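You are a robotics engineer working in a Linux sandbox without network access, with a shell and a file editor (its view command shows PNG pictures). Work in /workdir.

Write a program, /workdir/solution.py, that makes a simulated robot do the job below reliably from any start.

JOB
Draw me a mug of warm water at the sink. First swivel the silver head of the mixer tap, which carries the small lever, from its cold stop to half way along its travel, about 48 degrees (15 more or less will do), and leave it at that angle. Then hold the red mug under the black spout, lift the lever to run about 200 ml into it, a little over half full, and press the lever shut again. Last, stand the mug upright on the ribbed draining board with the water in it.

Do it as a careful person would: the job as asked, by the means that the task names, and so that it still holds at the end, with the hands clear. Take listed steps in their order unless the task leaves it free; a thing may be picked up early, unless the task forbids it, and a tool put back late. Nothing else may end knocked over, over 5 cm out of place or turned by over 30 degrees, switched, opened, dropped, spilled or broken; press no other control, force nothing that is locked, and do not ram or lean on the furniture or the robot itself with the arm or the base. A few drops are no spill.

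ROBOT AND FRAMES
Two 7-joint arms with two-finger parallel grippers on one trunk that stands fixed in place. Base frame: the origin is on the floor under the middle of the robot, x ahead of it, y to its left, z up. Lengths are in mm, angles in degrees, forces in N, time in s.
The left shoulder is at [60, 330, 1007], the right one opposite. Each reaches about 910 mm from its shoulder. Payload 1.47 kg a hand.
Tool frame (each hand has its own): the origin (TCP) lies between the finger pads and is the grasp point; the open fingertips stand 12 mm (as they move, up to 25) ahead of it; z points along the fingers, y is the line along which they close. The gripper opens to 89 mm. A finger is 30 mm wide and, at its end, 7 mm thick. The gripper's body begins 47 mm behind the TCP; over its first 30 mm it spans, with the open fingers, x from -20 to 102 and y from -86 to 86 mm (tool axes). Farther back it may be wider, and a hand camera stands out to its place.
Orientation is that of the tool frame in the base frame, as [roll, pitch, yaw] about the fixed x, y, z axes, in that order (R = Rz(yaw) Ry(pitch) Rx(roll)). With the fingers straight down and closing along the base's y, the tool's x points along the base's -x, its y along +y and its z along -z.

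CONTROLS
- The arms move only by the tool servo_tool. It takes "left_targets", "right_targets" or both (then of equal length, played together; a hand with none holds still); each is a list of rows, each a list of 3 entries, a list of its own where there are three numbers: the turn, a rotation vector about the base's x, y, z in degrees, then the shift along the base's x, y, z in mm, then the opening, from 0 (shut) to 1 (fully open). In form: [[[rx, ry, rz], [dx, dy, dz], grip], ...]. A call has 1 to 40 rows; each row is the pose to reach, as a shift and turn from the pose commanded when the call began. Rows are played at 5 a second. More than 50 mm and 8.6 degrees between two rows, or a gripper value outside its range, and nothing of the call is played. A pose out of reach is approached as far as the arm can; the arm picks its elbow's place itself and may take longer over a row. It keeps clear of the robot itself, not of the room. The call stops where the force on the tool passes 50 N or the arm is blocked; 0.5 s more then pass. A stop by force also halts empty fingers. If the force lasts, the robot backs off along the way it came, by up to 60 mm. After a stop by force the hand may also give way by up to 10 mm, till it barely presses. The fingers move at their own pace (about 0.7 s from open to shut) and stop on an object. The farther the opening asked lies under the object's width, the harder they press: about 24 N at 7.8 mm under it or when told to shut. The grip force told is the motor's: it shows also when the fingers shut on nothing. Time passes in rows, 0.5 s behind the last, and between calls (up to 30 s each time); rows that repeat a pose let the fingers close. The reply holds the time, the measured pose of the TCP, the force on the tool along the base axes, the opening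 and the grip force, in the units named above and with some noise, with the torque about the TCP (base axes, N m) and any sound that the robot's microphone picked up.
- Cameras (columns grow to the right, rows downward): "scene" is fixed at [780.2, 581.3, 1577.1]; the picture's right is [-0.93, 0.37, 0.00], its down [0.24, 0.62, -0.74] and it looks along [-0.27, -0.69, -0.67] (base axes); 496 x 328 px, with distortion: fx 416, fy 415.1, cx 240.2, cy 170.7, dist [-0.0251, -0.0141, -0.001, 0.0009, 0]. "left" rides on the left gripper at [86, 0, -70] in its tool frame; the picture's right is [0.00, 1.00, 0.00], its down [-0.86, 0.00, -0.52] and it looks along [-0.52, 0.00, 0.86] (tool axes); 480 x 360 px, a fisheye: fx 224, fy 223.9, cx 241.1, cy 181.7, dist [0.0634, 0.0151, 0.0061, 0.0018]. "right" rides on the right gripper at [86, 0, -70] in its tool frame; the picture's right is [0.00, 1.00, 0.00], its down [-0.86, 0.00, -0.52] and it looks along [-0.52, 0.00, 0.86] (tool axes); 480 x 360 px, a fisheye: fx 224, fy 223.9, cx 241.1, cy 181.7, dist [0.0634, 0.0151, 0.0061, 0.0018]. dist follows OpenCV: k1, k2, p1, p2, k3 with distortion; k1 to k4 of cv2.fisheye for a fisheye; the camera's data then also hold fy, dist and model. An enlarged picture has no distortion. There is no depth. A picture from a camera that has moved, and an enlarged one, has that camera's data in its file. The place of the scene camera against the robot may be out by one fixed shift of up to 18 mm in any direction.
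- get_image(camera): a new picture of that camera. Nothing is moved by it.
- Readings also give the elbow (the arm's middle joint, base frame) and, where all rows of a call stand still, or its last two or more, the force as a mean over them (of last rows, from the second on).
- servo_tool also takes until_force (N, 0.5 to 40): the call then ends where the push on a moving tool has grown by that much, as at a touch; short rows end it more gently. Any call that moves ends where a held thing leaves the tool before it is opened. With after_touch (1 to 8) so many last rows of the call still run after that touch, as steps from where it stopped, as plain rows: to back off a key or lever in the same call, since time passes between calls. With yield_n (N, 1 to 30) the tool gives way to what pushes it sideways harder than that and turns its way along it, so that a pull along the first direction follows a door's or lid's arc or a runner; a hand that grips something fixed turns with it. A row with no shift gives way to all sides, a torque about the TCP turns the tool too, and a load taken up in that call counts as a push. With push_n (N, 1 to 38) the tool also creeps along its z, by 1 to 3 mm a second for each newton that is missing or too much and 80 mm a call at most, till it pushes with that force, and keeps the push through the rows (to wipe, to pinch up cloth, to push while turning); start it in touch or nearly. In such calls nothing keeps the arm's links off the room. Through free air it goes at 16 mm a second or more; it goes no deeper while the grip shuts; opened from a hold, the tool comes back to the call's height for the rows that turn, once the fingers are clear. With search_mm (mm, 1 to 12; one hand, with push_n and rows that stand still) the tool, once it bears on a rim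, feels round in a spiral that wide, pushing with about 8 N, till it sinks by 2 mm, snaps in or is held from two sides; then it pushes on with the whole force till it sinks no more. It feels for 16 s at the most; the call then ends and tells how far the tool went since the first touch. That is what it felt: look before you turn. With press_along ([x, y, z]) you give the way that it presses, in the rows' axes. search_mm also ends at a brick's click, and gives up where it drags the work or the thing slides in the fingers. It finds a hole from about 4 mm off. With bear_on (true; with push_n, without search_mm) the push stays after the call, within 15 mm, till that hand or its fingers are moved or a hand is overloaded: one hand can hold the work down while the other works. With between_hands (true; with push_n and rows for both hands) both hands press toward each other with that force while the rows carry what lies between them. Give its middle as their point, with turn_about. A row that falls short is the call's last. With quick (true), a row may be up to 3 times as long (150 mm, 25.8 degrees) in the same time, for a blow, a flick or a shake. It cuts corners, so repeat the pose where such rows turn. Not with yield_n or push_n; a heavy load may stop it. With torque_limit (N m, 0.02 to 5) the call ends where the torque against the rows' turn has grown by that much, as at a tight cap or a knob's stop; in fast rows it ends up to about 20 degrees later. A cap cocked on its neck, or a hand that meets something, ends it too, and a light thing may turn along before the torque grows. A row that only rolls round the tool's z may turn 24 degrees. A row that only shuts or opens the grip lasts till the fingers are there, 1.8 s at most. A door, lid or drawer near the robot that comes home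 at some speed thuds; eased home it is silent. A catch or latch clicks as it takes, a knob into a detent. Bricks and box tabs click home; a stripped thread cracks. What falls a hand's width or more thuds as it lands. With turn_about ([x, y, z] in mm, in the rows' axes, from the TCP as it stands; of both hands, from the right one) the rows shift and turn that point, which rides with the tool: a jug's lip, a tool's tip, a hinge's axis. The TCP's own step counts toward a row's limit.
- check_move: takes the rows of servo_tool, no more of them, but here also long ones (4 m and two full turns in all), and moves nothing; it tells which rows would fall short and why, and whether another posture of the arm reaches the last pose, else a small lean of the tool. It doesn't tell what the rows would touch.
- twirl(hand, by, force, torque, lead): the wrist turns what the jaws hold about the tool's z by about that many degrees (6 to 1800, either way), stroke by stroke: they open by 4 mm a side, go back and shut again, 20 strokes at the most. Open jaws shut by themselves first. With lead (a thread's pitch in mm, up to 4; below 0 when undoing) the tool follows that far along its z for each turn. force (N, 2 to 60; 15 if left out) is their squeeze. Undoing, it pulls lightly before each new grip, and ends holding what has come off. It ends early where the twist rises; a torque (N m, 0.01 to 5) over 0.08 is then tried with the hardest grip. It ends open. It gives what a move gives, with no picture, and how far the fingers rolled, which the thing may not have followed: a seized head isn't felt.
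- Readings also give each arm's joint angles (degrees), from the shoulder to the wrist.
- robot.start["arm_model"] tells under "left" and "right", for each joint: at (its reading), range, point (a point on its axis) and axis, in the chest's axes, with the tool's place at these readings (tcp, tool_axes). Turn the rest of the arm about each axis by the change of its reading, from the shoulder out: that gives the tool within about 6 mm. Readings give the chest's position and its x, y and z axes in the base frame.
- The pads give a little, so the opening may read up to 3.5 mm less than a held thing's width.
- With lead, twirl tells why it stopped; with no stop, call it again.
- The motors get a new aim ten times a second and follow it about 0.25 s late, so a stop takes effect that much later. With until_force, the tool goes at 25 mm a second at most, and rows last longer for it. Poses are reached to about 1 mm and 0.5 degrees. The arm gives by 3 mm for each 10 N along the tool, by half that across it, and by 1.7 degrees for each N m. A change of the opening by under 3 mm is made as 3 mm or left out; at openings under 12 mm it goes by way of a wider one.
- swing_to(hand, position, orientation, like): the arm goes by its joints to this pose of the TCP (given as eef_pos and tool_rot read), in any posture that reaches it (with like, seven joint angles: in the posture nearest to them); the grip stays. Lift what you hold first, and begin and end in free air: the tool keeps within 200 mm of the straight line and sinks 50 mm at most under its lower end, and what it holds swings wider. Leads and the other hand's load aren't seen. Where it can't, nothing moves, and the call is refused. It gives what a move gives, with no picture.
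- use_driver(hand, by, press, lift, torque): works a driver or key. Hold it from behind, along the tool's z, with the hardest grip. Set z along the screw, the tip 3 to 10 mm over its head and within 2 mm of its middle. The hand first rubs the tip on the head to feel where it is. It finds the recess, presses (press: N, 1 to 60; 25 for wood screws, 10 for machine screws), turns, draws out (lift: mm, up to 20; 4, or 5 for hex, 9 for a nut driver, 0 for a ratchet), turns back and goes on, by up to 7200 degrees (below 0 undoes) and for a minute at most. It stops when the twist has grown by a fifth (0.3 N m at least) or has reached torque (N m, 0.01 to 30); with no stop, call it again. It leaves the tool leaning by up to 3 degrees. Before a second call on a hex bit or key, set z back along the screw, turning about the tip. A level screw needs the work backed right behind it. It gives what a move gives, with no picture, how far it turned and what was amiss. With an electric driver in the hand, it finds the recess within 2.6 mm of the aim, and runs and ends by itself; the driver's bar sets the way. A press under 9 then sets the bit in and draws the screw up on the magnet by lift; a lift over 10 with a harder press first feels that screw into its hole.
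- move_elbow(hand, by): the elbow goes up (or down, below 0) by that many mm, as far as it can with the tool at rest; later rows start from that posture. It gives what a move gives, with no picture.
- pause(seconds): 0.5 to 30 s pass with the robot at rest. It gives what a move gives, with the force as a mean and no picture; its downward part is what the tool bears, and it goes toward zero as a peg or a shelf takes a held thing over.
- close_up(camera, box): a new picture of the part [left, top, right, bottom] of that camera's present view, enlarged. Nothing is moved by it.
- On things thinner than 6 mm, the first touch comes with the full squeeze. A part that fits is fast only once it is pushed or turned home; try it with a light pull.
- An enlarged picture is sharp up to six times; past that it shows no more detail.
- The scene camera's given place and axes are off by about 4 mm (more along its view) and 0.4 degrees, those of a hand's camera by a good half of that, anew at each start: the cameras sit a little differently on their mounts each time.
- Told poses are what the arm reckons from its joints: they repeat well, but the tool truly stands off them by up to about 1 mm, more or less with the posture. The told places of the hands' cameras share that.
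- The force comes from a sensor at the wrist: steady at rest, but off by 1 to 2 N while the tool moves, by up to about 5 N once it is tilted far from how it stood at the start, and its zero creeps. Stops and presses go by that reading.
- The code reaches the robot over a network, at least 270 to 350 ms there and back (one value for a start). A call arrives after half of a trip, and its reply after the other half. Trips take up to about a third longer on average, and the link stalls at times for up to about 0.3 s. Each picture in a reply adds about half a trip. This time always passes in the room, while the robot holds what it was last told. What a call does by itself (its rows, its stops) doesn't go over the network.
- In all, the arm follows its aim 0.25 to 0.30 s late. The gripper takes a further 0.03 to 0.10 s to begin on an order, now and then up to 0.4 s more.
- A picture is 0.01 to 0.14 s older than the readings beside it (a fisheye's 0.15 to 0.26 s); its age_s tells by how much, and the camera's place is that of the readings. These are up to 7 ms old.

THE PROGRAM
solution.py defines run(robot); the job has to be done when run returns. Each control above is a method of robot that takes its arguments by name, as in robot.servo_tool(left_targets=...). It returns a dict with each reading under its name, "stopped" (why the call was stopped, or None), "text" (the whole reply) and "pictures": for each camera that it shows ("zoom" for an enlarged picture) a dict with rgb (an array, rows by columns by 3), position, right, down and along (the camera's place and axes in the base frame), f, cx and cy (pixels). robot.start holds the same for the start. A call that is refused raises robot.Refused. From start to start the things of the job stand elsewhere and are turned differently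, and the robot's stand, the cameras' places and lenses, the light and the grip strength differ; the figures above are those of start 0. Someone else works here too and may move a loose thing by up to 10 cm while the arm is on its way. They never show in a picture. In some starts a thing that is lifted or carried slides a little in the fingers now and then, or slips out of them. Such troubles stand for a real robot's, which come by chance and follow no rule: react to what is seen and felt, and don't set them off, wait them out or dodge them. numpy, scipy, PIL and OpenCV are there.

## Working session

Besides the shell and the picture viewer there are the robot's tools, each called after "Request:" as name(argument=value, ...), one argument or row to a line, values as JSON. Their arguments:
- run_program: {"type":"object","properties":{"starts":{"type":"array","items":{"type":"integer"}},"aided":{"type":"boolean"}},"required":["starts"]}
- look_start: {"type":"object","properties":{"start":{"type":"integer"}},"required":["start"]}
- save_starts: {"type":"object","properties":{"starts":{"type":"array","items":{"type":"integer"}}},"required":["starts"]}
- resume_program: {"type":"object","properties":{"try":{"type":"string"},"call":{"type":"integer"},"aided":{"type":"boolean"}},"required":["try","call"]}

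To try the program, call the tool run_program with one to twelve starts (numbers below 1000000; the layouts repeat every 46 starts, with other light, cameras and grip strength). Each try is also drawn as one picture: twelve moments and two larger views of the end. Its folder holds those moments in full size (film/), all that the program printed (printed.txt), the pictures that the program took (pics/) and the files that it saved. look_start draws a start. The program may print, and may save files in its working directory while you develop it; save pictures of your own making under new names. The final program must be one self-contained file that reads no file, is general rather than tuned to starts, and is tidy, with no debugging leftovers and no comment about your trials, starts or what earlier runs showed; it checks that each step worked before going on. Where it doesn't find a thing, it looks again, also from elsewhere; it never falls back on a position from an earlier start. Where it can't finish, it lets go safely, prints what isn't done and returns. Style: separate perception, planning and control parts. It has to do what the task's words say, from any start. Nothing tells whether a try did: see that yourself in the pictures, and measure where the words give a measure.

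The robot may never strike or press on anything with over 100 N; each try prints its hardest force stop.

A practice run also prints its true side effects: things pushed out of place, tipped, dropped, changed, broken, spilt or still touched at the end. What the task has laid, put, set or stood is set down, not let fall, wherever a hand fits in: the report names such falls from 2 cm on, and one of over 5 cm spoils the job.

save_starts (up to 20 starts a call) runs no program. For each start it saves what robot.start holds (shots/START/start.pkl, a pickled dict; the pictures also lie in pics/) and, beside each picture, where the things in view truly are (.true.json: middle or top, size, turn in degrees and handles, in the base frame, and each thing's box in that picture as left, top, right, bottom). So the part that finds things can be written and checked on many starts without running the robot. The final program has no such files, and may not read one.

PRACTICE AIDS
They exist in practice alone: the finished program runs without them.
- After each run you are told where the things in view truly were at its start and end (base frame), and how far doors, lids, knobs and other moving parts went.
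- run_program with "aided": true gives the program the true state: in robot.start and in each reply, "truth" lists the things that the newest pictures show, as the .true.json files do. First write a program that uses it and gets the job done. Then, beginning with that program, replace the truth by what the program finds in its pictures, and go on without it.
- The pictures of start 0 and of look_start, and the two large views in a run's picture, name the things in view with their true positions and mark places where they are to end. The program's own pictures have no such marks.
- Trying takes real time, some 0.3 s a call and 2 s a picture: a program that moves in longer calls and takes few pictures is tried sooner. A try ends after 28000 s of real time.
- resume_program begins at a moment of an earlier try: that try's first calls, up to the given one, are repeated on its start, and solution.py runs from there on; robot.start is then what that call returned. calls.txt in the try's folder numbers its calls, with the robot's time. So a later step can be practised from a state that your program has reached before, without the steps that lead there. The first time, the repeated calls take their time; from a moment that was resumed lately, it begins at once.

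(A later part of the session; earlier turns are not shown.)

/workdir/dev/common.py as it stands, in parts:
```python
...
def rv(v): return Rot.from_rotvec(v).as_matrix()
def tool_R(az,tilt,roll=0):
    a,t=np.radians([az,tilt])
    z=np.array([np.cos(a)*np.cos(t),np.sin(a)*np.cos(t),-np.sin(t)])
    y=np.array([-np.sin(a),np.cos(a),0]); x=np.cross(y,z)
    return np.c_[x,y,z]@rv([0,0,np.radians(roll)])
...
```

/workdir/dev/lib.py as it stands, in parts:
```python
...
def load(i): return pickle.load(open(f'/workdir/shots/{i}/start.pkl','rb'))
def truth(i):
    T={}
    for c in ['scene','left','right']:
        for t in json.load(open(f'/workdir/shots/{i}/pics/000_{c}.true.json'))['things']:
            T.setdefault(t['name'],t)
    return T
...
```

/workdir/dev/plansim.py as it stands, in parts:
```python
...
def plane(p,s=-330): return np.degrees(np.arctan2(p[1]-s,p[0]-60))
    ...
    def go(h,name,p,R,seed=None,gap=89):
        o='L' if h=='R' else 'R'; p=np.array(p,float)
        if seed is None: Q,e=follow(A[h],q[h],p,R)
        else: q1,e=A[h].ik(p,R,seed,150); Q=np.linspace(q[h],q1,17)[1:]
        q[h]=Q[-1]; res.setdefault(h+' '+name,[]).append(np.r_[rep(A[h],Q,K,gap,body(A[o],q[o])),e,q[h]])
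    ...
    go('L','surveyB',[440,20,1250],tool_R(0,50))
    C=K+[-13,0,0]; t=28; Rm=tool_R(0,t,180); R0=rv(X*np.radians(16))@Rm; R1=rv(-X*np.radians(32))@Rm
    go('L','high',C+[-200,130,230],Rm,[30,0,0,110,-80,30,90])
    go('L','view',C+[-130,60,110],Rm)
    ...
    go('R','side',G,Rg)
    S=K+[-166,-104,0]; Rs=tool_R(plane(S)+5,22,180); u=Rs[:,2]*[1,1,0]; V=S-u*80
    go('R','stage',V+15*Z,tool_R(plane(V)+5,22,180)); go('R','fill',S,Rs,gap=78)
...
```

```bash
cd /workdir/dev && python3 - <<'E'
s=open('plansim.py').read()
a=s.index("    C=K+[-13,0,0]"); b=s.index("    S=K+[-166")
s=s[:a]+'''    C=K+[-13,0,0]; t=27; Rm=tool_R(0,t,180); R0=rv(X*np.radians(22))@Rm; R1=rv(-X*np.radians(26))@Rm
    go('L','high',C+[-200,130,230],Rm,[45,0,-15,110,-70,30,70])
    go('L','view',C+[-130,60,110],Rm)
    go('L','pre',C-Rm[:,2]*70,Rm,gap=60); go('L','pre2',C-R0[:,2]*55,R0,gap=60); go('L','grip',C-R0[:,2]*17,R0,gap=60)
    go('L','turn',C-R1[:,2]*17,R1,gap=60); go('L','back',C-Rm[:,2]*70,Rm,gap=60); go('L','view2',C+[-130,60,110],Rm)
    go('L','high2',C+[-200,130,230],Rm)
    B=K+[-343,170,29]
    go('L','over',M+[0,0,200],tool_R(plane(M,330),90,180),[-plane(M,330),0,0,100,0,100,0])
    go('L','overM',M+[0,0,80],tool_R(plane(M,330),90,180))
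    go('L','topgrip',M+[0,0,-22],tool_R(plane(M,330),90,180))
    go('L','topB',B+[0,0,-12],tool_R(plane(B,330),90,180))
    go('L','upB',B+[0,0,130],tool_R(plane(B,330),90,180))
    go('L','park',[480,500,1250],tool_R(20,60,180),[-20,-20,0,110,0,60,0],gap=30)
    Rg=tool_R(plane(B),22,180); G=B-30*Z-6*Rg[:,2]
    u=np.array([np.cos(np.radians(plane(B))),np.sin(np.radians(plane(B))),0])
    go('R','via',np.array([60,-330,1200])+u*350,tool_R(plane(B),70,180),[plane(B),-20,0,110,0,70,0])
    go('R','sidepre',G-Rg[:,2]*70+70*Z,Rg,[plane(B),10,0,140,0,-40,0])
    go('R','sidepre2',G-Rg[:,2]*70,Rg)
    go('R','side',G,Rg)
'''+s[b:]
s=s.replace("[30,0,0,110,-80,30,90]","[45,0,-15,110,-70,30,70]")
open('plansim.py','w').write(s)
E
python3 plansim.py
```

```text
            spout wall mugs top other | err
R park      [153   2 244 101  90] 0 7..7 -17..-16 0..0 75..75 0..0 121..121 0..0
L surveyA   [262 522 176 101 219] 0 29..68 -39..-35 -20..0 112..114 -43..-19 65..77 -149..-132
L surveyB   [137 401 278 101 157] 0 29..73 -15..-14 -16..18 98..100 -38..-25 68..74 -127..-119
L high      [126 409 182 101 165] 0 43..53 -30..0 -17..-5 109..137 -74..-68 25..45 79..90
L view      [ 69 432  62 101 183] 0 42..52 -2..25 -17..-6 93..127 -94..-78 21..39 97..112
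L pre       [ 23 382  32  78 184] 0 39..50 20..49 -14..-6 68..109 -99..-70 20..36 94..122
L pre2      [ 16 362  32  60 176] 0 41..52 26..58 -12..-5 53..102 -89..-66 34..50 69..97
L grip      [ 14 364  28  44 182] 0 36..50 32..70 -12..-6 35..97 -90..-61 32..47 61..97
L turn      [ 18 373  27  42 204] 0 31..44 27..61 -20..-4 54..100 -131..-68 4..20 116..170
L back      [ 23 382  20  45 197] 0 40..51 20..49 -19..-8 68..109 -99..-69 18..36 93..122
L view2     [ 11 376  32  84 184] 0 44..53 -2..25 -21..-7 93..127 -94..-77 20..39 97..112
L high2     [ 74 435  68 101 183] 0 44..55 -30..0 -21..-6 109..137 -75..-68 25..46 79..90
L over      [138 428 162 101 116] 0 9..47 -37..21 0..0 57..118 0..0 93..101 0..0
L overM     [126 428  67 101 116] 0 9..47 -42..15 0..0 86..141 0..0 73..81 0..0
L topgrip   [126 428 -34  60 134] 0 9..47 -40..17 0..0 99..157 0..0 56..63 0..0
L topB      [130 437 -34  60 174] 0 16..43 -22..8 -5..9 111..142 -1..2 58..60 -1..1
L upB       [209 548 -16  78 219] 0 16..43 -25..5 -5..8 90..121 -1..2 81..83 -1..1
L park      [223 576 114 101 244] 0 -20..-20 -22..-22 -1..-1 103..103 0..0 68..68 -2..-2
R via       [187 -52 231 101 249] 0 43..58 -36..-36 0..0 116..117 0..0 79..79 0..0
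R sidepre   [199 -45  40 101 167] 0 43..58 -26..2 0..0 146..173 0..0 -38..-35 0..0
R sidepre2  [199  71 -29  65 164] 0 43..58 -2..15 0..0 146..174 0..0 -59..-49 0..0
R side      [200  88 -55  39 161] 0 43..58 12..27 0..0 132..160 0..0 -61..-47 0..0
R stage     [ 63  59 -55  39 168] 0 20..35 2..19 -23..-12 142..173 -14..-14 -63..-51 2..9
R fill      [ 16  64 999  37 389] 0 19..35 15..30 -21..-10 126..158 -15..-14 -62..-46 7..12
L high3     [181 523 182 101 211] 0 43..53 -30..0 -17..-5 109..137 -74..-68 25..45 79..90
L lpre      [ 41 402  88 101  69] 0 38..49 13..44 -17..-8 69..109 -100..-67 14..31 86..116
L lever     [ 20 405  76 101  67] 0 31..45 24..59 -15..-8 49..99 -101..-58 12..27 73..118
L lback     [ 30 399  82 101  67] 0 38..49 13..44 -17..-8 69..109 -100..-67 14..31 86..116
L high4     [ 42 407  88 101  72] 0 43..53 -30..0 -17..-5 109..137 -74..-68 25..45 79..90
L park2     [196 552 192 101 240] 0 -20..-20 -22..-22 -1..-1 103..103 0..0 68..68 -2..-2
R stage2    [ 24  60 999  39 390] 0 20..35 2..19 -23..-12 142..173 -14..-14 -63..-51 2..9
R down      [ 62  62 -41  52 159] 0 43..58 8..24 0..0 132..161 0..0 -58..-45 0..0
```

```bash
cd /workdir; ls; ls dev runs; cat dev/lib.py; echo ------; cat dev/common.py
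```

```text
dev
pics
runs
shots
solution.py
start0
view
dev:
common.py
lib.py
mont.py
plansim.py
sim.py

runs:
002_start1
005_start0
006_start0
007_start0
008_start0
import json,pickle,numpy as np,cv2
from scipy.spatial.transform import Rotation as Rot
def load(i): return pickle.load(open(f'/workdir/shots/{i}/start.pkl','rb'))
def truth(i):
    T={}
    for c in ['scene','left','right']:
        for t in json.load(open(f'/workdir/shots/{i}/pics/000_{c}.true.json'))['things']:
            T.setdefault(t['name'],t)
    return T
def rv(v): return Rot.from_rotvec(v).as_matrix()
def tool_R(az,tilt,roll=0):
    a,t=np.radians([az,tilt])
    z=np.array([np.cos(a)*np.cos(t),np.sin(a)*np.cos(t),-np.sin(t)])
    y=np.array([-np.sin(a),np.cos(a),0]); x=np.cross(y,z)
    return np.c_[x,y,z]@rv([0,0,np.radians(roll)])
class Arm:
    def __init__(s,st,hand):
        m=st['arm_model'][hand]; c=np.array(st['chest position'])
        s.at=np.array(m['at']); s.rng=np.array(m['range']); s.p=np.array(m['point'])+c
        s.ax=np.array(m['axis']); s.ax/=np.linalg.norm(s.ax,axis=1)[:,None]
        s.tcp=np.array(m['tcp'])+c; s.R=np.array(m['tool_axes']).T
    def fk(s,q):
        R=np.eye(3);t=np.zeros(3);P=[];A=[]
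        for i in range(7):
            p=R@s.p[i]+t; a=R@s.ax[i]; P.append(p);A.append(a)
            th=np.radians(q[i]-s.at[i]); K=np.array([[0,-a[2],a[1]],[a[2],0,-a[0]],[-a[1],a[0],0]])
            Q=np.eye(3)+np.sin(th)*K+(1-np.cos(th))*K@K
            R=Q@R; t=Q@(t-p)+p
        return R@s.tcp+t,R@s.R,np.array(P),np.array(A)
    def ik(s,p,R,q0,n=80,margin=3):
        q=np.array(q0,float)
        for k in range(n):
            t,Rt,P,A=s.fk(q)
            e=np.r_[(p-t)/200,Rot.from_matrix(R@Rt.T).as_rotvec()]
            if np.linalg.norm(e)<1e-3: return q,0
            J=np.vstack([np.cross(A,t-P).T/200,A.T])
            dq=J.T@np.linalg.solve(J@J.T+0.003*np.eye(6),e)
            dq*=min(1,0.3/np.abs(dq).max())
            q=np.clip(q+np.degrees(dq),s.rng[:,0]+margin,s.rng[:,1]-margin)
        return q,np.linalg.norm(e)*200
def cam_from_json(fn):
    c=json.load(open(fn)); c['rgb']=cv2.imread(fn.replace('.json','.png'))[:,:,::-1].copy(); return c
def project(c,P):
    P=np.atleast_2d(P).astype(float)-np.array(c['position'])
    x,y,z=P@np.array(c['right']),P@np.array(c['down']),P@np.array(c['along'])
    m=c.get('model'); f=c['f']; fy=c.get('fy',f)
    if m=='fisheye':
        r=np.hypot(x,y)+1e-9; th=np.arctan2(r,z); k=c['dist']
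        d=th*(1+k[0]*th**2+k[1]*th**4+k[2]*th**6+k[3]*th**8); u,v=x/r*d,y/r*d
    else:
        u,v=x/z,y/z
        if m=='radial':
            k1,k2,p1,p2,k3=c['dist']; r2=u*u+v*v; g=1+k1*r2+k2*r2**2+k3*r2**3
            u,v=u*g+2*p1*u*v+p2*(r2+2*u*u),v*g+p1*(r2+2*v*v)+2*p2*u*v
    return np.c_[f*u+c['cx'],fy*v+c['cy']]
def ray(c,uv):
    uv=np.atleast_2d(uv).astype(float); f=c['f']; fy=c.get('fy',f); m=c.get('model')
    u,v=(uv[:,0]-c['cx'])/f,(uv[:,1]-c['cy'])/fy
    if m=='fisheye':
        d=np.hypot(u,v)+1e-12; th=d.copy(); k=c['dist']
        for _ in range(12): th=d/(1+k[0]*th**2+k[1]*th**4+k[2]*th**6+k[3]*th**8)
        D=np.c_[u/d*np.sin(th),v/d*np.sin(th),np.cos(th)]
    else:
        if m=='radial':
            p=cv2.undistortPoints(np.c_[u,v][:,None],np.eye(3),np.array(c['dist'],float))[:,0]; u,v=p.T
        D=np.c_[u,v,np.ones_like(u)]
    D=D@np.array([c['right'],c['down'],c['along']]); return D/np.linalg.norm(D,axis=1)[:,None]
def tri(obs):
    A=np.zeros((3,3));b=np.zeros(3)
    for c,uv in obs:
        d=ray(c,uv)[0]; M=np.eye(3)-np.outer(d,d); A+=M;b+=M@np.array(c['position'])
    p=np.linalg.solve(A,b); return p,[float(np.linalg.norm(project(c,p)[0]-uv)) for c,uv in obs]
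------
import json,pickle,numpy as np,cv2
from scipy.spatial.transform import Rotation as Rot
def rv(v): return Rot.from_rotvec(v).as_matrix()
def tool_R(az,tilt,roll=0):
    a,t=np.radians([az,tilt])
    z=np.array([np.cos(a)*np.cos(t),np.sin(a)*np.cos(t),-np.sin(t)])
    y=np.array([-np.sin(a),np.cos(a),0]); x=np.cross(y,z)
    return np.c_[x,y,z]@rv([0,0,np.radians(roll)])
def project(c,P):
    P=np.atleast_2d(P).astype(float)-np.array(c['position'])
    x,y,z=P@np.array(c['right']),P@np.array(c['down']),P@np.array(c['along'])
    m=c.get('model'); f=c['f']; fy=c.get('fy',f)
    if m=='fisheye':
        r=np.hypot(x,y)+1e-9; th=np.arctan2(r,z); k=c['dist']
        d=th*(1+k[0]*th**2+k[1]*th**4+k[2]*th**6+k[3]*th**8); u,v=x/r*d,y/r*d
    else:
        u,v=x/z,y/z
        if m=='radial':
            k1,k2,p1,p2,k3=c['dist']; r2=u*u+v*v; g=1+k1*r2+k2*r2**2+k3*r2**3
            u,v=u*g+2*p1*u*v+p2*(r2+2*u*u),v*g+p1*(r2+2*v*v)+2*p2*u*v
    return np.c_[f*u+c['cx'],fy*v+c['cy']]
class Dev:
    def __init__(s,robot):
        s.r=robot; s.last=robot.start; s.grip={h:min(1,robot.start[h+'_finger_gap']/88.9) for h in('left','right')}
    def pose(s,h): return np.array(s.last[h+'_eef_pos'],float),Rot.from_euler('xyz',s.last[h+'_tool_rot'],degrees=True).as_matrix()
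    def call(s,name,**k):
        r=getattr(s.r,name)(**k)
        if 'left_eef_pos' in r: s.last=r
        return r
    def move(s,h,p=None,R=None,g=None,step=40,astep=8,hold=0,say=True,**k):
        p0,R0=s.pose(h); p=p0 if p is None else np.array(p,float); R=R0 if R is None else R
        if g is not None: s.grip[h]=g
        w=np.degrees(Rot.from_matrix(R@R0.T).as_rotvec()); d=p-p0
        n=int(max(1,np.ceil(np.linalg.norm(d)/step),np.ceil(np.linalg.norm(w)/astep)))
        n=min(n,40-hold)
        rows=[[(w*i/n).tolist(),(d*i/n).tolist(),s.grip[h]] for i in list(range(1,n+1))+[n]*hold]
        r=s.call('servo_tool',**{h+'_targets':rows},**k)
        if say: s.say(h,r,p)
        return r
    def say(s,h,r,p=None):
        print(h,'t',r['time'],'pos',r[h+'_eef_pos'],'' if p is None else 'aim %s'%np.round(p,1),'F',r[h+'_force'],'M',r[h+'_moment'],'gap',r[h+'_finger_gap'],r[h+'_gripper_force'],'q',r[h+'_joint angles'],'stop',r['stopped'])
    def pic(s,cam): return s.r.get_image(camera=cam)['pictures'][cam]
    def zoom(s,cam,c,P,half):
        u,v=project(c,P)[0]; H,W=c['rgb'].shape[:2]; hw=half*W/H
        u=np.clip(u,hw,W-hw); v=np.clip(v,half,H-half)
        r=s.r.close_up(camera=cam,box=[int(u-hw),int(v-half),int(u+hw),int(v+half)])
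        return r['pictures']['zoom']
    def truth(s,r=None): return {t['name']:t for t in (r or s.r.start)['truth']}
def arc(d,h,centre,axis,deg,n,g=None,hold=0,**k):
    p0,R0=d.pose(h); rows=[]
    if g is not None: d.grip[h]=g
    for i in list(range(1,n+1))+[n]*hold:
        w=np.array(axis,float)*deg*i/n; Q=rv(np.radians(w))
        rows.append([w.tolist(),(Q@(p0-centre)+centre-p0).tolist(),d.grip[h]])
    r=d.call('servo_tool',**{h+'_targets':rows},**k); d.say(h,r); return r
def swing(d,h,p,R,like=None):
    k={} if like is None else {'like':[float(x) for x in like]}
    r=d.call('swing_to',hand=h,position=np.array(p,float).tolist(),orientation=Rot.from_matrix(R).as_euler('xyz',degrees=True).tolist(),**k); d.say(h,r,p); return r
class Arm:
    def __init__(s,st,hand):
        m=st['arm_model'][hand]; c=np.array(st['chest position'])
        s.at=np.array(m['at']); s.rng=np.array(m['range']); s.p=np.array(m['point'])+c
        s.ax=np.array(m['axis']); s.ax/=np.linalg.norm(s.ax,axis=1)[:,None]
        s.tcp=np.array(m['tcp'])+c; s.R=np.array(m['tool_axes']).T
    def fk(s,q):
        R=np.eye(3);t=np.zeros(3);P=[];A=[]
        for i in range(7):
            p=R@s.p[i]+t; a=R@s.ax[i]; P.append(p);A.append(a)
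            th=np.radians(q[i]-s.at[i]); K=np.array([[0,-a[2],a[1]],[a[2],0,-a[0]],[-a[1],a[0],0]])
            Q=np.eye(3)+np.sin(th)*K+(1-np.cos(th))*K@K
            R=Q@R; t=Q@(t-p)+p
        return R@s.tcp+t,R@s.R,np.array(P),np.array(A)
    def ik(s,p,R,q0,n=80,margin=3):
        q=np.array(q0,float)
        for k in range(n):
            t,Rt,P,A=s.fk(q)
            e=np.r_[(p-t)/200,Rot.from_matrix(R@Rt.T).as_rotvec()]
            if np.linalg.norm(e)<1e-3: return q,0
            J=np.vstack([np.cross(A,t-P).T/200,A.T])
            dq=J.T@np.linalg.solve(J@J.T+0.003*np.eye(6),e)
            dq*=min(1,0.3/np.abs(dq).max())
            q=np.clip(q+np.degrees(dq),s.rng[:,0]+margin,s.rng[:,1]-margin)
        return q,np.linalg.norm(e)*200
```

```bash
cd /workdir; cat dev/sim.py; echo ------; cat dev/plansim.py; echo -----; cat dev/mont.py; echo ----; tail -n 90 solution.py
```

```text
from lib import *
np.set_printoptions(suppress=True,linewidth=200,precision=1)
def follow(A,q,p1,R1,lam=0.003,L=200,n=None,W=None,null=None):
    q=np.array(q,float); p0,R0,_,_=A.fk(q); w=Rot.from_matrix(R1@R0.T).as_rotvec()
    n=n or int(max(np.linalg.norm(p1-p0)/8,np.degrees(np.linalg.norm(w))/2,2)); Q=[]
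    for i in range(1,n+1):
        p=p0+(p1-p0)*i/n; R=rv(w*i/n)@R0
        q,e=A.ik(p,R,q,n=10,margin=0); Q.append(q)
    return np.array(Q),e
# capsules in the zero posture, relative to the shoulder: (link index, a, b, radius)
CAPS=[(1,(0,-10,0),(0,75,0),45),(1,(0,80,0),(0,80,120),42),(1,(0,80,120),(0,0,130),42),(2,(0,0,130),(0,0,270),44),(2,(0,0,270),(52,0,293),44),
      (3,(52,0,293),(52,-72,293),43),(3,(52,-72,293),(-25,-72,385),41),(3,(-25,-72,385),(-25,0,385),41),(3,(-25,0,385),(-25,0,490),42),
      (4,(-25,0,490),(-25,-65,570),36),(4,(-25,-65,570),(-25,-70,635),38),
      (5,(-25,-40,635),(-25,10,635),40),(5,(-25,0,635),(-101,0,635),40),(5,(-101,0,625),(-101,0,732),44)]
def frames(A,q):
    R=np.eye(3);t=np.zeros(3);F=[]
    for i in range(7):
        p=R@A.p[i]+t; a=R@A.ax[i]; Q=rv(a*np.radians(q[i]-A.at[i])); R=Q@R; t=Q@(t-p)+p; F.append((R,t))
    return F
def spheres(A,q,n=5):
    if not hasattr(A,'F0'): A.F0=frames(A,np.zeros(7))
    F=frames(A,q); out=[]
    for l,a,b,r in CAPS:
        P=np.linspace(a,b,n)*[1,-np.sign(A.p[0,1]),1]+A.p[0]; R0,t0=A.F0[l]; R,t=F[l]
        out.append(np.c_[((P-t0)@R0)@R.T+t,np.full(n,r)])
    return np.vstack(out)
HAND=[(0,0,-150,39),(0,0,-120,38),(0,18,-90,33),(0,-18,-90,33),(0,26,-68,26),(0,-26,-68,26),(0,0,-68,26),(90,0,-79,19),(60,0,-103,9),(-43,10,-98,25),(-43,-10,-98,25)]
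def hand_spheres(p,R,gap=89):
    S=list(HAND); y=gap/2; z=12+13*(1-(gap/89)**2)
    for s in(1,-1): S+=[(0,s*(y+4),z-12,13),(0,s*(y+7),z-35,14),(0,s*(45+32*gap/89),-45-18*gap/89,11)]
    S=np.array(S,float); return np.c_[S[:,:3]@R.T+p,S[:,3]]

def world(K):
    S=[]; c=K+[35,-2,0]; o=K+[-158,-101,0]; u=(o-c)/np.linalg.norm(o-c); r=108.5
    for z in np.arange(995,1130,10): S.append([*c[:2],z,11])
    for z in np.arange(992,1130,10): S.append([*o[:2],z,13])
    for t in np.linspace(0,np.pi,30): p=c+u*r*(1-np.cos(t)); S.append([*p[:2],1120+r*np.sin(t),11])
    return np.array(S)
def dist(S,T): return (np.linalg.norm(S[:,None,:3]-T[None,:,:3],axis=2)-S[:,None,3]-T[None,:,3]).min()
def body(A,q,gap=89):
    p,R,_,_=A.fk(q); return np.vstack([spheres(A,q),hand_spheres(p,R,gap)])
def report(A,Q,K,gap=89,other=None):
    W=world(K); r=np.full(5,999.)
    for q in Q[::2].tolist()+[Q[-1]]:
        S=body(A,np.array(q),gap); d=S[:,:3]-K
        m=(d[:,0]-S[:,3]<-250)&(d[:,0]+S[:,3]>-450)&(d[:,1]+S[:,3]>20)&(d[:,1]-S[:,3]<350)
        r=np.minimum(r,[dist(S,W),(d[:,1]-S[:,3]+460).min(),(S[m,2]-S[m,3]-955).min() if m.any() else 999,(S[:,2]-S[:,3]-860).min(),dist(S,other) if other is not None else 999])
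    return 'spout %4d wall %4d mugs %4d top %4d other %4d'%tuple(r)
------
from sim import *
import sys
X=np.array([1.,0,0]); Z=np.array([0,0,1.])
def rep(A,Q,K,gap,other=None):
    W=world(K); r=np.full(5,999.)
    for q in Q[::max(1,len(Q)//8)].tolist()+[Q[-1]]:
        S=body(A,np.array(q),gap); d=S[:,:3]-K
        m=(d[:,0]-S[:,3]<-255)&(d[:,0]+S[:,3]>-450)&(d[:,1]+S[:,3]>20)&(d[:,1]-S[:,3]<350)
        r=np.minimum(r,[dist(S,W),(d[:,1]-S[:,3]+460).min(),(S[m,2]-S[m,3]-955).min() if m.any() else 999,(S[:,2]-S[:,3]-860).min(),dist(S,other) if other is not None else 999])
    return r
def plane(p,s=-330): return np.degrees(np.arctan2(p[1]-s,p[0]-60))
res={}
for i in range(0,46):
    st=load(i); T=truth(i); K=np.array(T['tap heat knob']['pivot']); A={'L':Arm(st,'left'),'R':Arm(st,'right')}
    q={'L':np.array(st['left_joint angles']),'R':np.array(st['right_joint angles'])}
    yaw=T['mug']['yaw']; M=np.array(T['mug']['centre'])-19*np.array([np.cos(np.radians(yaw)),np.sin(np.radians(yaw)),0]); M[2]=955
    def go(h,name,p,R,seed=None,gap=89):
        o='L' if h=='R' else 'R'; p=np.array(p,float)
        if seed is None: Q,e=follow(A[h],q[h],p,R)
        else: q1,e=A[h].ik(p,R,seed,150); Q=np.linspace(q[h],q1,17)[1:]
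        q[h]=Q[-1]; res.setdefault(h+' '+name,[]).append(np.r_[rep(A[h],Q,K,gap,body(A[o],q[o])),e,q[h]])
    go('R','park',[350,-290,1300],tool_R(8,90,180),[8,-20,0,85,0,110,0])
    go('L','surveyA',[440,200,1270],tool_R(0,50))
    go('L','surveyB',[440,20,1250],tool_R(0,50))
    C=K+[-13,0,0]; t=27; Rm=tool_R(0,t,180); R0=rv(X*np.radians(22))@Rm; R1=rv(-X*np.radians(26))@Rm
    go('L','high',C+[-200,130,230],Rm,[45,0,-15,110,-70,30,70])
    go('L','view',C+[-130,60,110],Rm)
    go('L','pre',C-Rm[:,2]*70,Rm,gap=60); go('L','pre2',C-R0[:,2]*55,R0,gap=60); go('L','grip',C-R0[:,2]*17,R0,gap=60)
    go('L','turn',C-R1[:,2]*17,R1,gap=60); go('L','back',C-Rm[:,2]*70,Rm,gap=60); go('L','view2',C+[-130,60,110],Rm)
    go('L','high2',C+[-200,130,230],Rm)
    B=K+[-343,170,29]
    go('L','over',M+[0,0,200],tool_R(plane(M,330),90,180),[-plane(M,330),0,0,100,0,100,0])
    go('L','overM',M+[0,0,80],tool_R(plane(M,330),90,180))
    go('L','topgrip',M+[0,0,-22],tool_R(plane(M,330),90,180))
    go('L','topB',B+[0,0,-12],tool_R(plane(B,330),90,180))
    go('L','upB',B+[0,0,130],tool_R(plane(B,330),90,180))
    go('L','park',[480,500,1250],tool_R(20,60,180),[-20,-20,0,110,0,60,0],gap=30)
    Rg=tool_R(plane(B),22,180); G=B-30*Z-6*Rg[:,2]
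    u=np.array([np.cos(np.radians(plane(B))),np.sin(np.radians(plane(B))),0])
    go('R','via',np.array([60,-330,1200])+u*350,tool_R(plane(B),70,180),[plane(B),-20,0,110,0,70,0])
    go('R','sidepre',G-Rg[:,2]*70+70*Z,Rg,[plane(B),10,0,140,0,-40,0])
    go('R','sidepre2',G-Rg[:,2]*70,Rg)
    go('R','side',G,Rg)
    S=K+[-166,-104,0]; Rs=tool_R(plane(S)+5,22,180); u=Rs[:,2]*[1,1,0]; V=S-u*80
    go('R','stage',V+15*Z,tool_R(plane(V)+5,22,180)); go('R','fill',S,Rs,gap=78)
    Rl=tool_R(-5,25,180); Gl=K+[-9,0,64]
    go('L','high3',C+[-200,130,230],Rm,[45,0,-15,110,-70,30,70],gap=30)
    go('L','lpre',Gl-Rl[:,2]*70,Rl,gap=30); go('L','lever',Gl-Rl[:,2]*12,Rl,gap=10); go('L','lback',Gl-Rl[:,2]*70,Rl,gap=30); go('L','high4',C+[-200,130,230],Rm,gap=30)
    go('L','park2',[480,500,1250],tool_R(20,60,180),[-20,-20,0,110,0,60,0],gap=30)
    go('R','stage2',V+15*Z,tool_R(plane(V)+5,22,180)); go('R','down',G+15*Z,Rg)
print('%-11s'%'','spout wall mugs top other | err')
for k,v in res.items():
    v=np.array(v); print('%-11s'%k,v[:,:5].min(0).astype(int),'%.0f'%v[:,5].max(),' '.join('%d..%d'%(a,b) for a,b in zip(v[:,6:].min(0),v[:,6:].max(0))))
-----
import sys,cv2,numpy as np,os
def mont(ims,names,out,cols=4,cell=480):
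    cs=[]
    for im,n in zip(ims,names):
        s=cell/max(im.shape[:2]); im=cv2.resize(im,None,fx=s,fy=s,interpolation=cv2.INTER_AREA if s<1 else cv2.INTER_CUBIC)
        cs.append((im,n))
    H=max(c.shape[0] for c,_ in cs); o=[]
    for im,n in cs:
        c=np.zeros((H,cell,3),np.uint8); c[:im.shape[0],:im.shape[1]]=im[:H,:cell]; cv2.putText(c,n,(5,18),0,0.55,(0,255,255),2); o.append(c)
    while len(o)%cols: o.append(o[0]*0)
    cv2.imwrite(out,np.vstack([np.hstack(o[i:i+cols]) for i in range(0,len(o),cols)]))
if __name__=='__main__':
    cols,cell=int(sys.argv[1]),int(sys.argv[2]); fs=sys.argv[3:]
    mont([cv2.imread(f) for f in fs],[os.path.basename(f)[:-4] for f in fs],'/workdir/view/a.png',cols,cell)
----
        for i in range(7):
            p=R@s.p[i]+t; a=R@s.ax[i]; P.append(p);A.append(a)
            th=np.radians(q[i]-s.at[i]); K=np.array([[0,-a[2],a[1]],[a[2],0,-a[0]],[-a[1],a[0],0]])
            Q=np.eye(3)+np.sin(th)*K+(1-np.cos(th))*K@K
            R=Q@R; t=Q@(t-p)+p
        return R@s.tcp+t,R@s.R,np.array(P),np.array(A)
    def ik(s,p,R,q0,n=80,margin=3):
        q=np.array(q0,float)
        for k in range(n):
            t,Rt,P,A=s.fk(q)
            e=np.r_[(p-t)/200,Rot.from_matrix(R@Rt.T).as_rotvec()]
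            if np.linalg.norm(e)<1e-3: return q,0
            J=np.vstack([np.cross(A,t-P).T/200,A.T])
            dq=J.T@np.linalg.solve(J@J.T+0.003*np.eye(6),e)
            dq*=min(1,0.3/np.abs(dq).max())
            q=np.clip(q+np.degrees(dq),s.rng[:,0]+margin,s.rng[:,1]-margin)
        return q,np.linalg.norm(e)*200
def run(robot):
    d=Dev(robot); T=d.truth(); K=np.array(T['tap heat knob']['pivot']); X=np.array([1.,0,0]); Z=np.array([0,0,1.]); Y=np.array([0,1.,0])
    def state(P=None):
        r=robot.get_image(camera='scene'); T=d.truth(r)
        print({n:T[n].get('now') for n in T if 'now' in T[n] and 'tap' in n},T.get('mug'))
        if P is not None: d.zoom('scene',r['pictures']['scene'],P,70)
    def weigh(t=1):
        r=d.call('pause',seconds=t); print('  t',r['time'],'mean',r['right_mean force'],r['right_moment'],r['right_finger_gap'],r['text'].split('chest axes')[1][60:]); return r['right_mean force'][2]
    p,R=d.pose('left')
    d.move('left',None,R@rv([0,0,np.radians(-90)]),astep=20)
    d.move('left',None,R@rv([0,0,np.radians(-180)]),astep=20)
    C=K+[-13,0,0]
    Rm=tool_R(0,25,180); R0=rv(X*np.radians(24))@Rm
    d.move('left',C+[-160,70,130],Rm,g=0.72)
    d.move('left',C-Rm[:,2]*70,Rm)
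    d.move('left',C-R0[:,2]*55,R0)
    d.move('left',C-R0[:,2]*17,R0,until_force=8,step=10)
    d.move('left',g=0.35,hold=2)
    arc(d,'left',C,-X,48,12,hold=2)
    d.move('left',g=0.7,hold=1)
    p,R=d.pose('left'); d.move('left',p-R[:,2]*50)
    d.move('left',C+[-160,70,130],Rm)
    d.move('left',[520,380,1200],tool_R(-10,35,180))
    M=np.array(T['mug']['centre']); M[2]=935
    az=35; Rg=tool_R(az,45); G=M-Rg[:,2]*5
    A=Arm(robot.start,'right'); q,e=A.ik(G-Rg[:,2]*150,Rg,[60,0,0,120,-100,0,-80]); print(q,e)
    swing(d,'right',G-Rg[:,2]*150,Rg,q)
    c=d.pic('right'); d.zoom('right',c,M-[0,0,25],60)
    d.move('right',G-Rg[:,2]*70,Rg)
    c=d.pic('right'); d.zoom('right',c,M-[0,0,25],90)
    weigh()
    d.move('right',G,Rg,until_force=6,step=10)
    weigh(); d.pic('right'); state(M)
    d.move('right',g=0.6,hold=2); weigh(); d.pic('right')
    d.move('right',G+Z*18,Rg,step=6); weigh(); d.pic('right'); state(M)
    c=d.pic('left'); d.zoom('left',c,M,50)
    S=K+[-158,-101,0]; Rs=tool_R(30,45); u=np.array([np.cos(np.radians(30)),np.sin(np.radians(30)),0])
    Gs=S-u*10; Gs[2]=935; Gs=Gs-Rs[:,2]*5
    d.move('right',Gs-u*130+Z*18,Rs,step=20); weigh()
    d.move('right',Gs-u*60,Rs,step=15)
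    d.move('right',Gs,Rs,step=15); weigh(); d.pic('right'); state(Gs)
    Rl=tool_R(-20,25,180); Lp=K+[-9,0,0]; Gl=Lp+64*Z
    d.move('left',C+[-200,120,180],Rl,g=0.4)
    c=d.pic('left'); d.zoom('left',c,Gs,60)
    d.move('left',Gl-Rl[:,2]*70,Rl,g=0.4)
    d.move('left',Gl-Rl[:,2]*12,Rl,until_force=8,step=10)
    d.move('left',g=0,hold=2)
    p0,_=d.pose('left')
    def lever(deg,**k):
        rod=rv(-Y*np.radians(deg))@Z; z=Rl[:,2]; y=np.cross(z,rod); y/=np.linalg.norm(y)
        d.move('left',p0+64*(rod-Z),np.c_[np.cross(y,z),y,z],step=5,**k)
    for i in range(3): w0=weigh()
    lever(8); state(Gs)
    for i in range(4): w=weigh()
    lever(11); state()
    for i in range(30):
        w=weigh(0.5)
        if w0-w>1.6: break
    lever(-3); state(Gs)
    for i in range(3): w=weigh()
    d.move('left',g=0.4,hold=1)
    p,R=d.pose('left'); d.move('left',p-R[:,2]*80)
    d.move('left',C+[-200,120,180],Rl); weigh()
    d.move('right',Gs-u*60,Rs,step=15)
    d.move('right',Gs-u*130+Z*18,Rs,step=15); weigh()
    d.move('left',[520,380,1200],tool_R(-10,35,180))
    B=K+[-343,180,0]; B[2]=935; B=B-Rs[:,2]*5
    d.move('right',B+Z*18,Rs,step=15); weigh(); d.pic('right')
    d.move('right',B-Z*6,Rs,step=3,until_force=5); weigh()
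    d.move('right',g=1,hold=2); weigh()
    d.move('right',B-Rs[:,2]*100,step=15); state(B)
    d.move('right',B+[-30,0,170],tool_R(20,80))
    c=d.pic('right'); d.zoom('right',c,B,50)
```

View /workdir/start0/pics/000_scene.png

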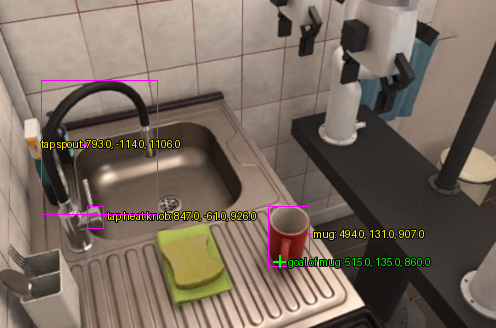

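```bash
cd /workdir/dev; time python plansim.py; python -c "
from lib import *
st=load(0); m=st['arm_model']['right']
for k in m: print(k,m[k])
for i in range(46):
    T=truth(i); K=np.array(T['tap heat knob']['pivot']); yaw=T['mug']['yaw']; M=np.array(T['mug']['centre'])-19*np.array([np.cos(np.radians(yaw)),np.sin(np.radians(yaw)),0])
    print(i,K,(M-K).round(0),yaw, np.degrees(np.arctan2(M[1]+330,M[0]-60)).round(0))
"
```

```text
            spout wall mugs top other | err
R park      [153   2 244 101  90] 0 7..7 -17..-16 0..0 75..75 0..0 121..121 0..0
L surveyA   [262 522 176 101 219] 0 29..68 -39..-35 -20..0 112..114 -43..-19 65..77 -149..-132
L surveyB   [137 401 278 101 157] 0 29..73 -15..-14 -16..18 98..100 -38..-25 68..74 -127..-119
L high      [126 409 182 101 165] 0 43..53 -30..0 -17..-5 109..137 -74..-68 25..45 79..90
L view      [ 69 432  62 101 183] 0 42..52 -2..25 -17..-6 93..127 -94..-78 21..39 97..112
L pre       [ 23 382  32  78 184] 0 39..50 20..49 -14..-6 68..109 -99..-70 20..36 94..122
L pre2      [ 16 362  32  60 176] 0 41..52 26..58 -12..-5 53..102 -89..-66 34..50 69..97
L grip      [ 14 364  28  44 182] 0 36..50 32..70 -12..-6 35..97 -90..-61 32..47 61..97
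L turn      [ 18 373  27  42 204] 0 31..44 27..61 -20..-4 54..100 -131..-68 4..20 116..170
L back      [ 23 382  20  45 197] 0 40..51 20..49 -19..-8 68..109 -99..-69 18..36 93..122
L view2     [ 11 376  32  84 184] 0 44..53 -2..25 -21..-7 93..127 -94..-77 20..39 97..112
L high2     [ 74 435  68 101 183] 0 44..55 -30..0 -21..-6 109..137 -75..-68 25..46 79..90
L over      [138 428 162 101 116] 0 9..47 -37..21 0..0 57..118 0..0 93..101 0..0
L overM     [126 428  67 101 116] 0 9..47 -42..15 0..0 86..141 0..0 73..81 0..0
L topgrip   [126 428 -34  60 134] 0 9..47 -40..17 0..0 99..157 0..0 56..63 0..0
L topB      [130 437 -34  60 174] 0 16..43 -22..8 -5..9 111..142 -1..2 58..60 -1..1
L upB       [209 548 -16  78 219] 0 16..43 -25..5 -5..8 90..121 -1..2 81..83 -1..1
L park      [223 576 114 101 244] 0 -20..-20 -22..-22 -1..-1 103..103 0..0 68..68 -2..-2
R via       [187 -52 231 101 249] 0 43..58 -36..-36 0..0 116..117 0..0 79..79 0..0
R sidepre   [199 -45  40 101 167] 0 43..58 -26..2 0..0 146..173 0..0 -38..-35 0..0
R sidepre2  [199  71 -29  65 164] 0 43..58 -2..15 0..0 146..174 0..0 -59..-49 0..0
R side      [200  88 -55  39 161] 0 43..58 12..27 0..0 132..160 0..0 -61..-47 0..0
R stage     [ 63  59 -55  39 168] 0 20..35 2..19 -23..-12 142..173 -14..-14 -63..-51 2..9
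R fill      [ 16  64 999  37 389] 0 19..35 15..30 -21..-10 126..158 -15..-14 -62..-46 7..12
L high3     [181 523 182 101 211] 0 43..53 -30..0 -17..-5 109..137 -74..-68 25..45 79..90
L lpre      [ 41 402  88 101  69] 0 38..49 13..44 -17..-8 69..109 -100..-67 14..31 86..116
L lever     [ 20 405  76 101  67] 0 31..45 24..59 -15..-8 49..99 -101..-58 12..27 73..118
L lback     [ 30 399  82 101  67] 0 38..49 13..44 -17..-8 69..109 -100..-67 14..31 86..116
L high4     [ 42 407  88 101  72] 0 43..53 -30..0 -17..-5 109..137 -74..-68 25..45 79..90
L park2     [196 552 192 101 240] 0 -20..-20 -22..-22 -1..-1 103..103 0..0 68..68 -2..-2
R stage2    [ 24  60 999  39 390] 0 20..35 2..19 -23..-12 142..173 -14..-14 -63..-51 2..9
R down      [ 62  62 -41  52 159] 0 43..58 8..24 0..0 132..161 0..0 -58..-45 0..0
at [61.78, -18.21, -22.06, 93.98, -6.93, 102.9, -140.82]
range [[-175.0, 175.0], [-116.0, 118.0], [-175.0, 175.0], [-3.0, 181.0], [-175.0, 175.0], [-95.0, 178.0], [-175.0, 175.0]]
point [[60.0, -330.0, 0.0], [60.0, -330.0, 0.0], [16.7, -410.7, 278.3], [55.9, -379.3, 293.5], [307.4, -186.5, 444.9], [307.4, -186.5, 444.9], [366.3, -138.5, 347.8]]
axis [[0.0, 0.0, 1.0], [-0.8811, 0.4729, 0.0], [-0.1478, -0.2753, 0.9499], [-0.6478, 0.7527, 0.1174], [0.7558, 0.6157, 0.2229], [-0.6316, 0.7753, -0.0002], [-0.0002, -0.0004, -1.0]]
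slides [False, False, False, False, False, False, False]
tcp [366.3, -138.6, 198.1]
tool_axes [[-1.0, 0.0001, 0.0002], [0.0001, 1.0, -0.0004], [-0.0002, -0.0004, -1.0]]
0 [858. -61. 926.] [-374.  176.  -19.] 57.0 46.0
1 [758. -60. 926.] [-313.  301.  -19.] 169.0 56.0
2 [758. -60. 926.] [-355.  176.  -19.] 107.0 52.0
3 [708. -11. 926.] [-433.  184.  -19.] -6.0 67.0
4 [758. -61. 926.] [-388.   92.  -19.] -70.0 49.0
5 [758. -11. 926.] [-366.  287.  -19.] -34.0 61.0
6 [858. -61. 926.] [-417.  269.  -19.] -100.0 55.0
7 [ 758. -111.  926.] [-355.  181.  -19.] -169.0 49.0
8 [808. -11. 926.] [-325.  268.  -19.] -138.0 54.0
9 [ 758. -111.  926.] [-349.   55.  -19.] 37.0 38.0
10 [808. -11. 926.] [-405.  137.  -19.] 74.0 53.0
11 [758. -61. 926.] [-336.  242.  -19.] -125.0 55.0
12 [758. -61. 926.] [-315.  262.  -19.] -99.0 54.0
13 [708. -10. 926.] [-333.  241.  -19.] 130.0 61.0
14 [808. -10. 926.] [-338.  159.  -19.] -23.0 49.0
15 [808. -10. 926.] [-363.   90.  -19.] -105.0 47.0
16 [758. -10. 926.] [-329.  234.  -19.] 98.0 56.0
17 [858. -60. 926.] [-399.  258.  -19.] 93.0 53.0
18 [ 708. -111.  926.] [-314.  196.  -19.] -160.0 51.0
19 [808. -11. 926.] [-387.  180.  -19.] 146.0 54.0
20 [808. -11. 926.] [-391.  171.  -19.] 135.0 54.0
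21 [758. -10. 926.] [-364.  215.  -19.] -71.0 58.0
22 [ 808. -111.  926.] [-320.  315.  -19.] -177.0 51.0
23 [858. -60. 926.] [-332.  145.  -19.] 151.0 42.0
24 [ 808. -111.  926.] [-386.  315.  -19.] -27.0 56.0
25 [708. -61. 926.] [-354.  119.  -19.] -121.0 53.0
26 [ 808. -111.  926.] [-395.  108.  -19.] -112.0 43.0
27 [708. -11. 926.] [-308.  148.  -19.] -171.0 54.0
28 [ 708. -111.  926.] [-341.  138.  -19.] -10.0 49.0
29 [758. -60. 926.] [-373.  189.  -19.] -178.0 55.0
30 [ 808. -111.  926.] [-360.  185.  -19.] -76.0 46.0
31 [808. -60. 926.] [-307.  137.  -19.] -85.0 43.0
32 [ 758. -111.  926.] [-411.  305.  -19.] -39.0 61.0
33 [808. -11. 926.] [-354.  165.  -19.] -19.0 51.0
34 [858. -61. 926.] [-315.  119.  -19.] -91.0 39.0
35 [708. -61. 926.] [-352.  233.  -19.] -76.0 59.0
36 [708. -10. 926.] [-320.  227.  -19.] -87.0 59.0
37 [758. -61. 926.] [-369.  257.  -19.] -64.0 58.0
38 [ 808. -111.  926.] [-326.  306.  -19.] -76.0 51.0
39 [758. -60. 926.] [-417.  267.  -19.] -1.0 62.0
40 [858. -61. 926.] [-341.  129.  -19.] 164.0 41.0
41 [808. -61. 926.] [-358.  106.  -19.] -158.0 44.0
42 [ 758. -111.  926.] [-387.  167.  -19.] 43.0 51.0
43 [858. -60. 926.] [-334.  188.  -19.] 173.0 45.0
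44 [858. -61. 926.] [-353.  178.  -19.] -126.0 45.0
45 [708. -10. 926.] [-336.  100.  -19.] -131.0 53.0
real	0m23.880s
user	0m23.885s
sys	0m0.099s
```

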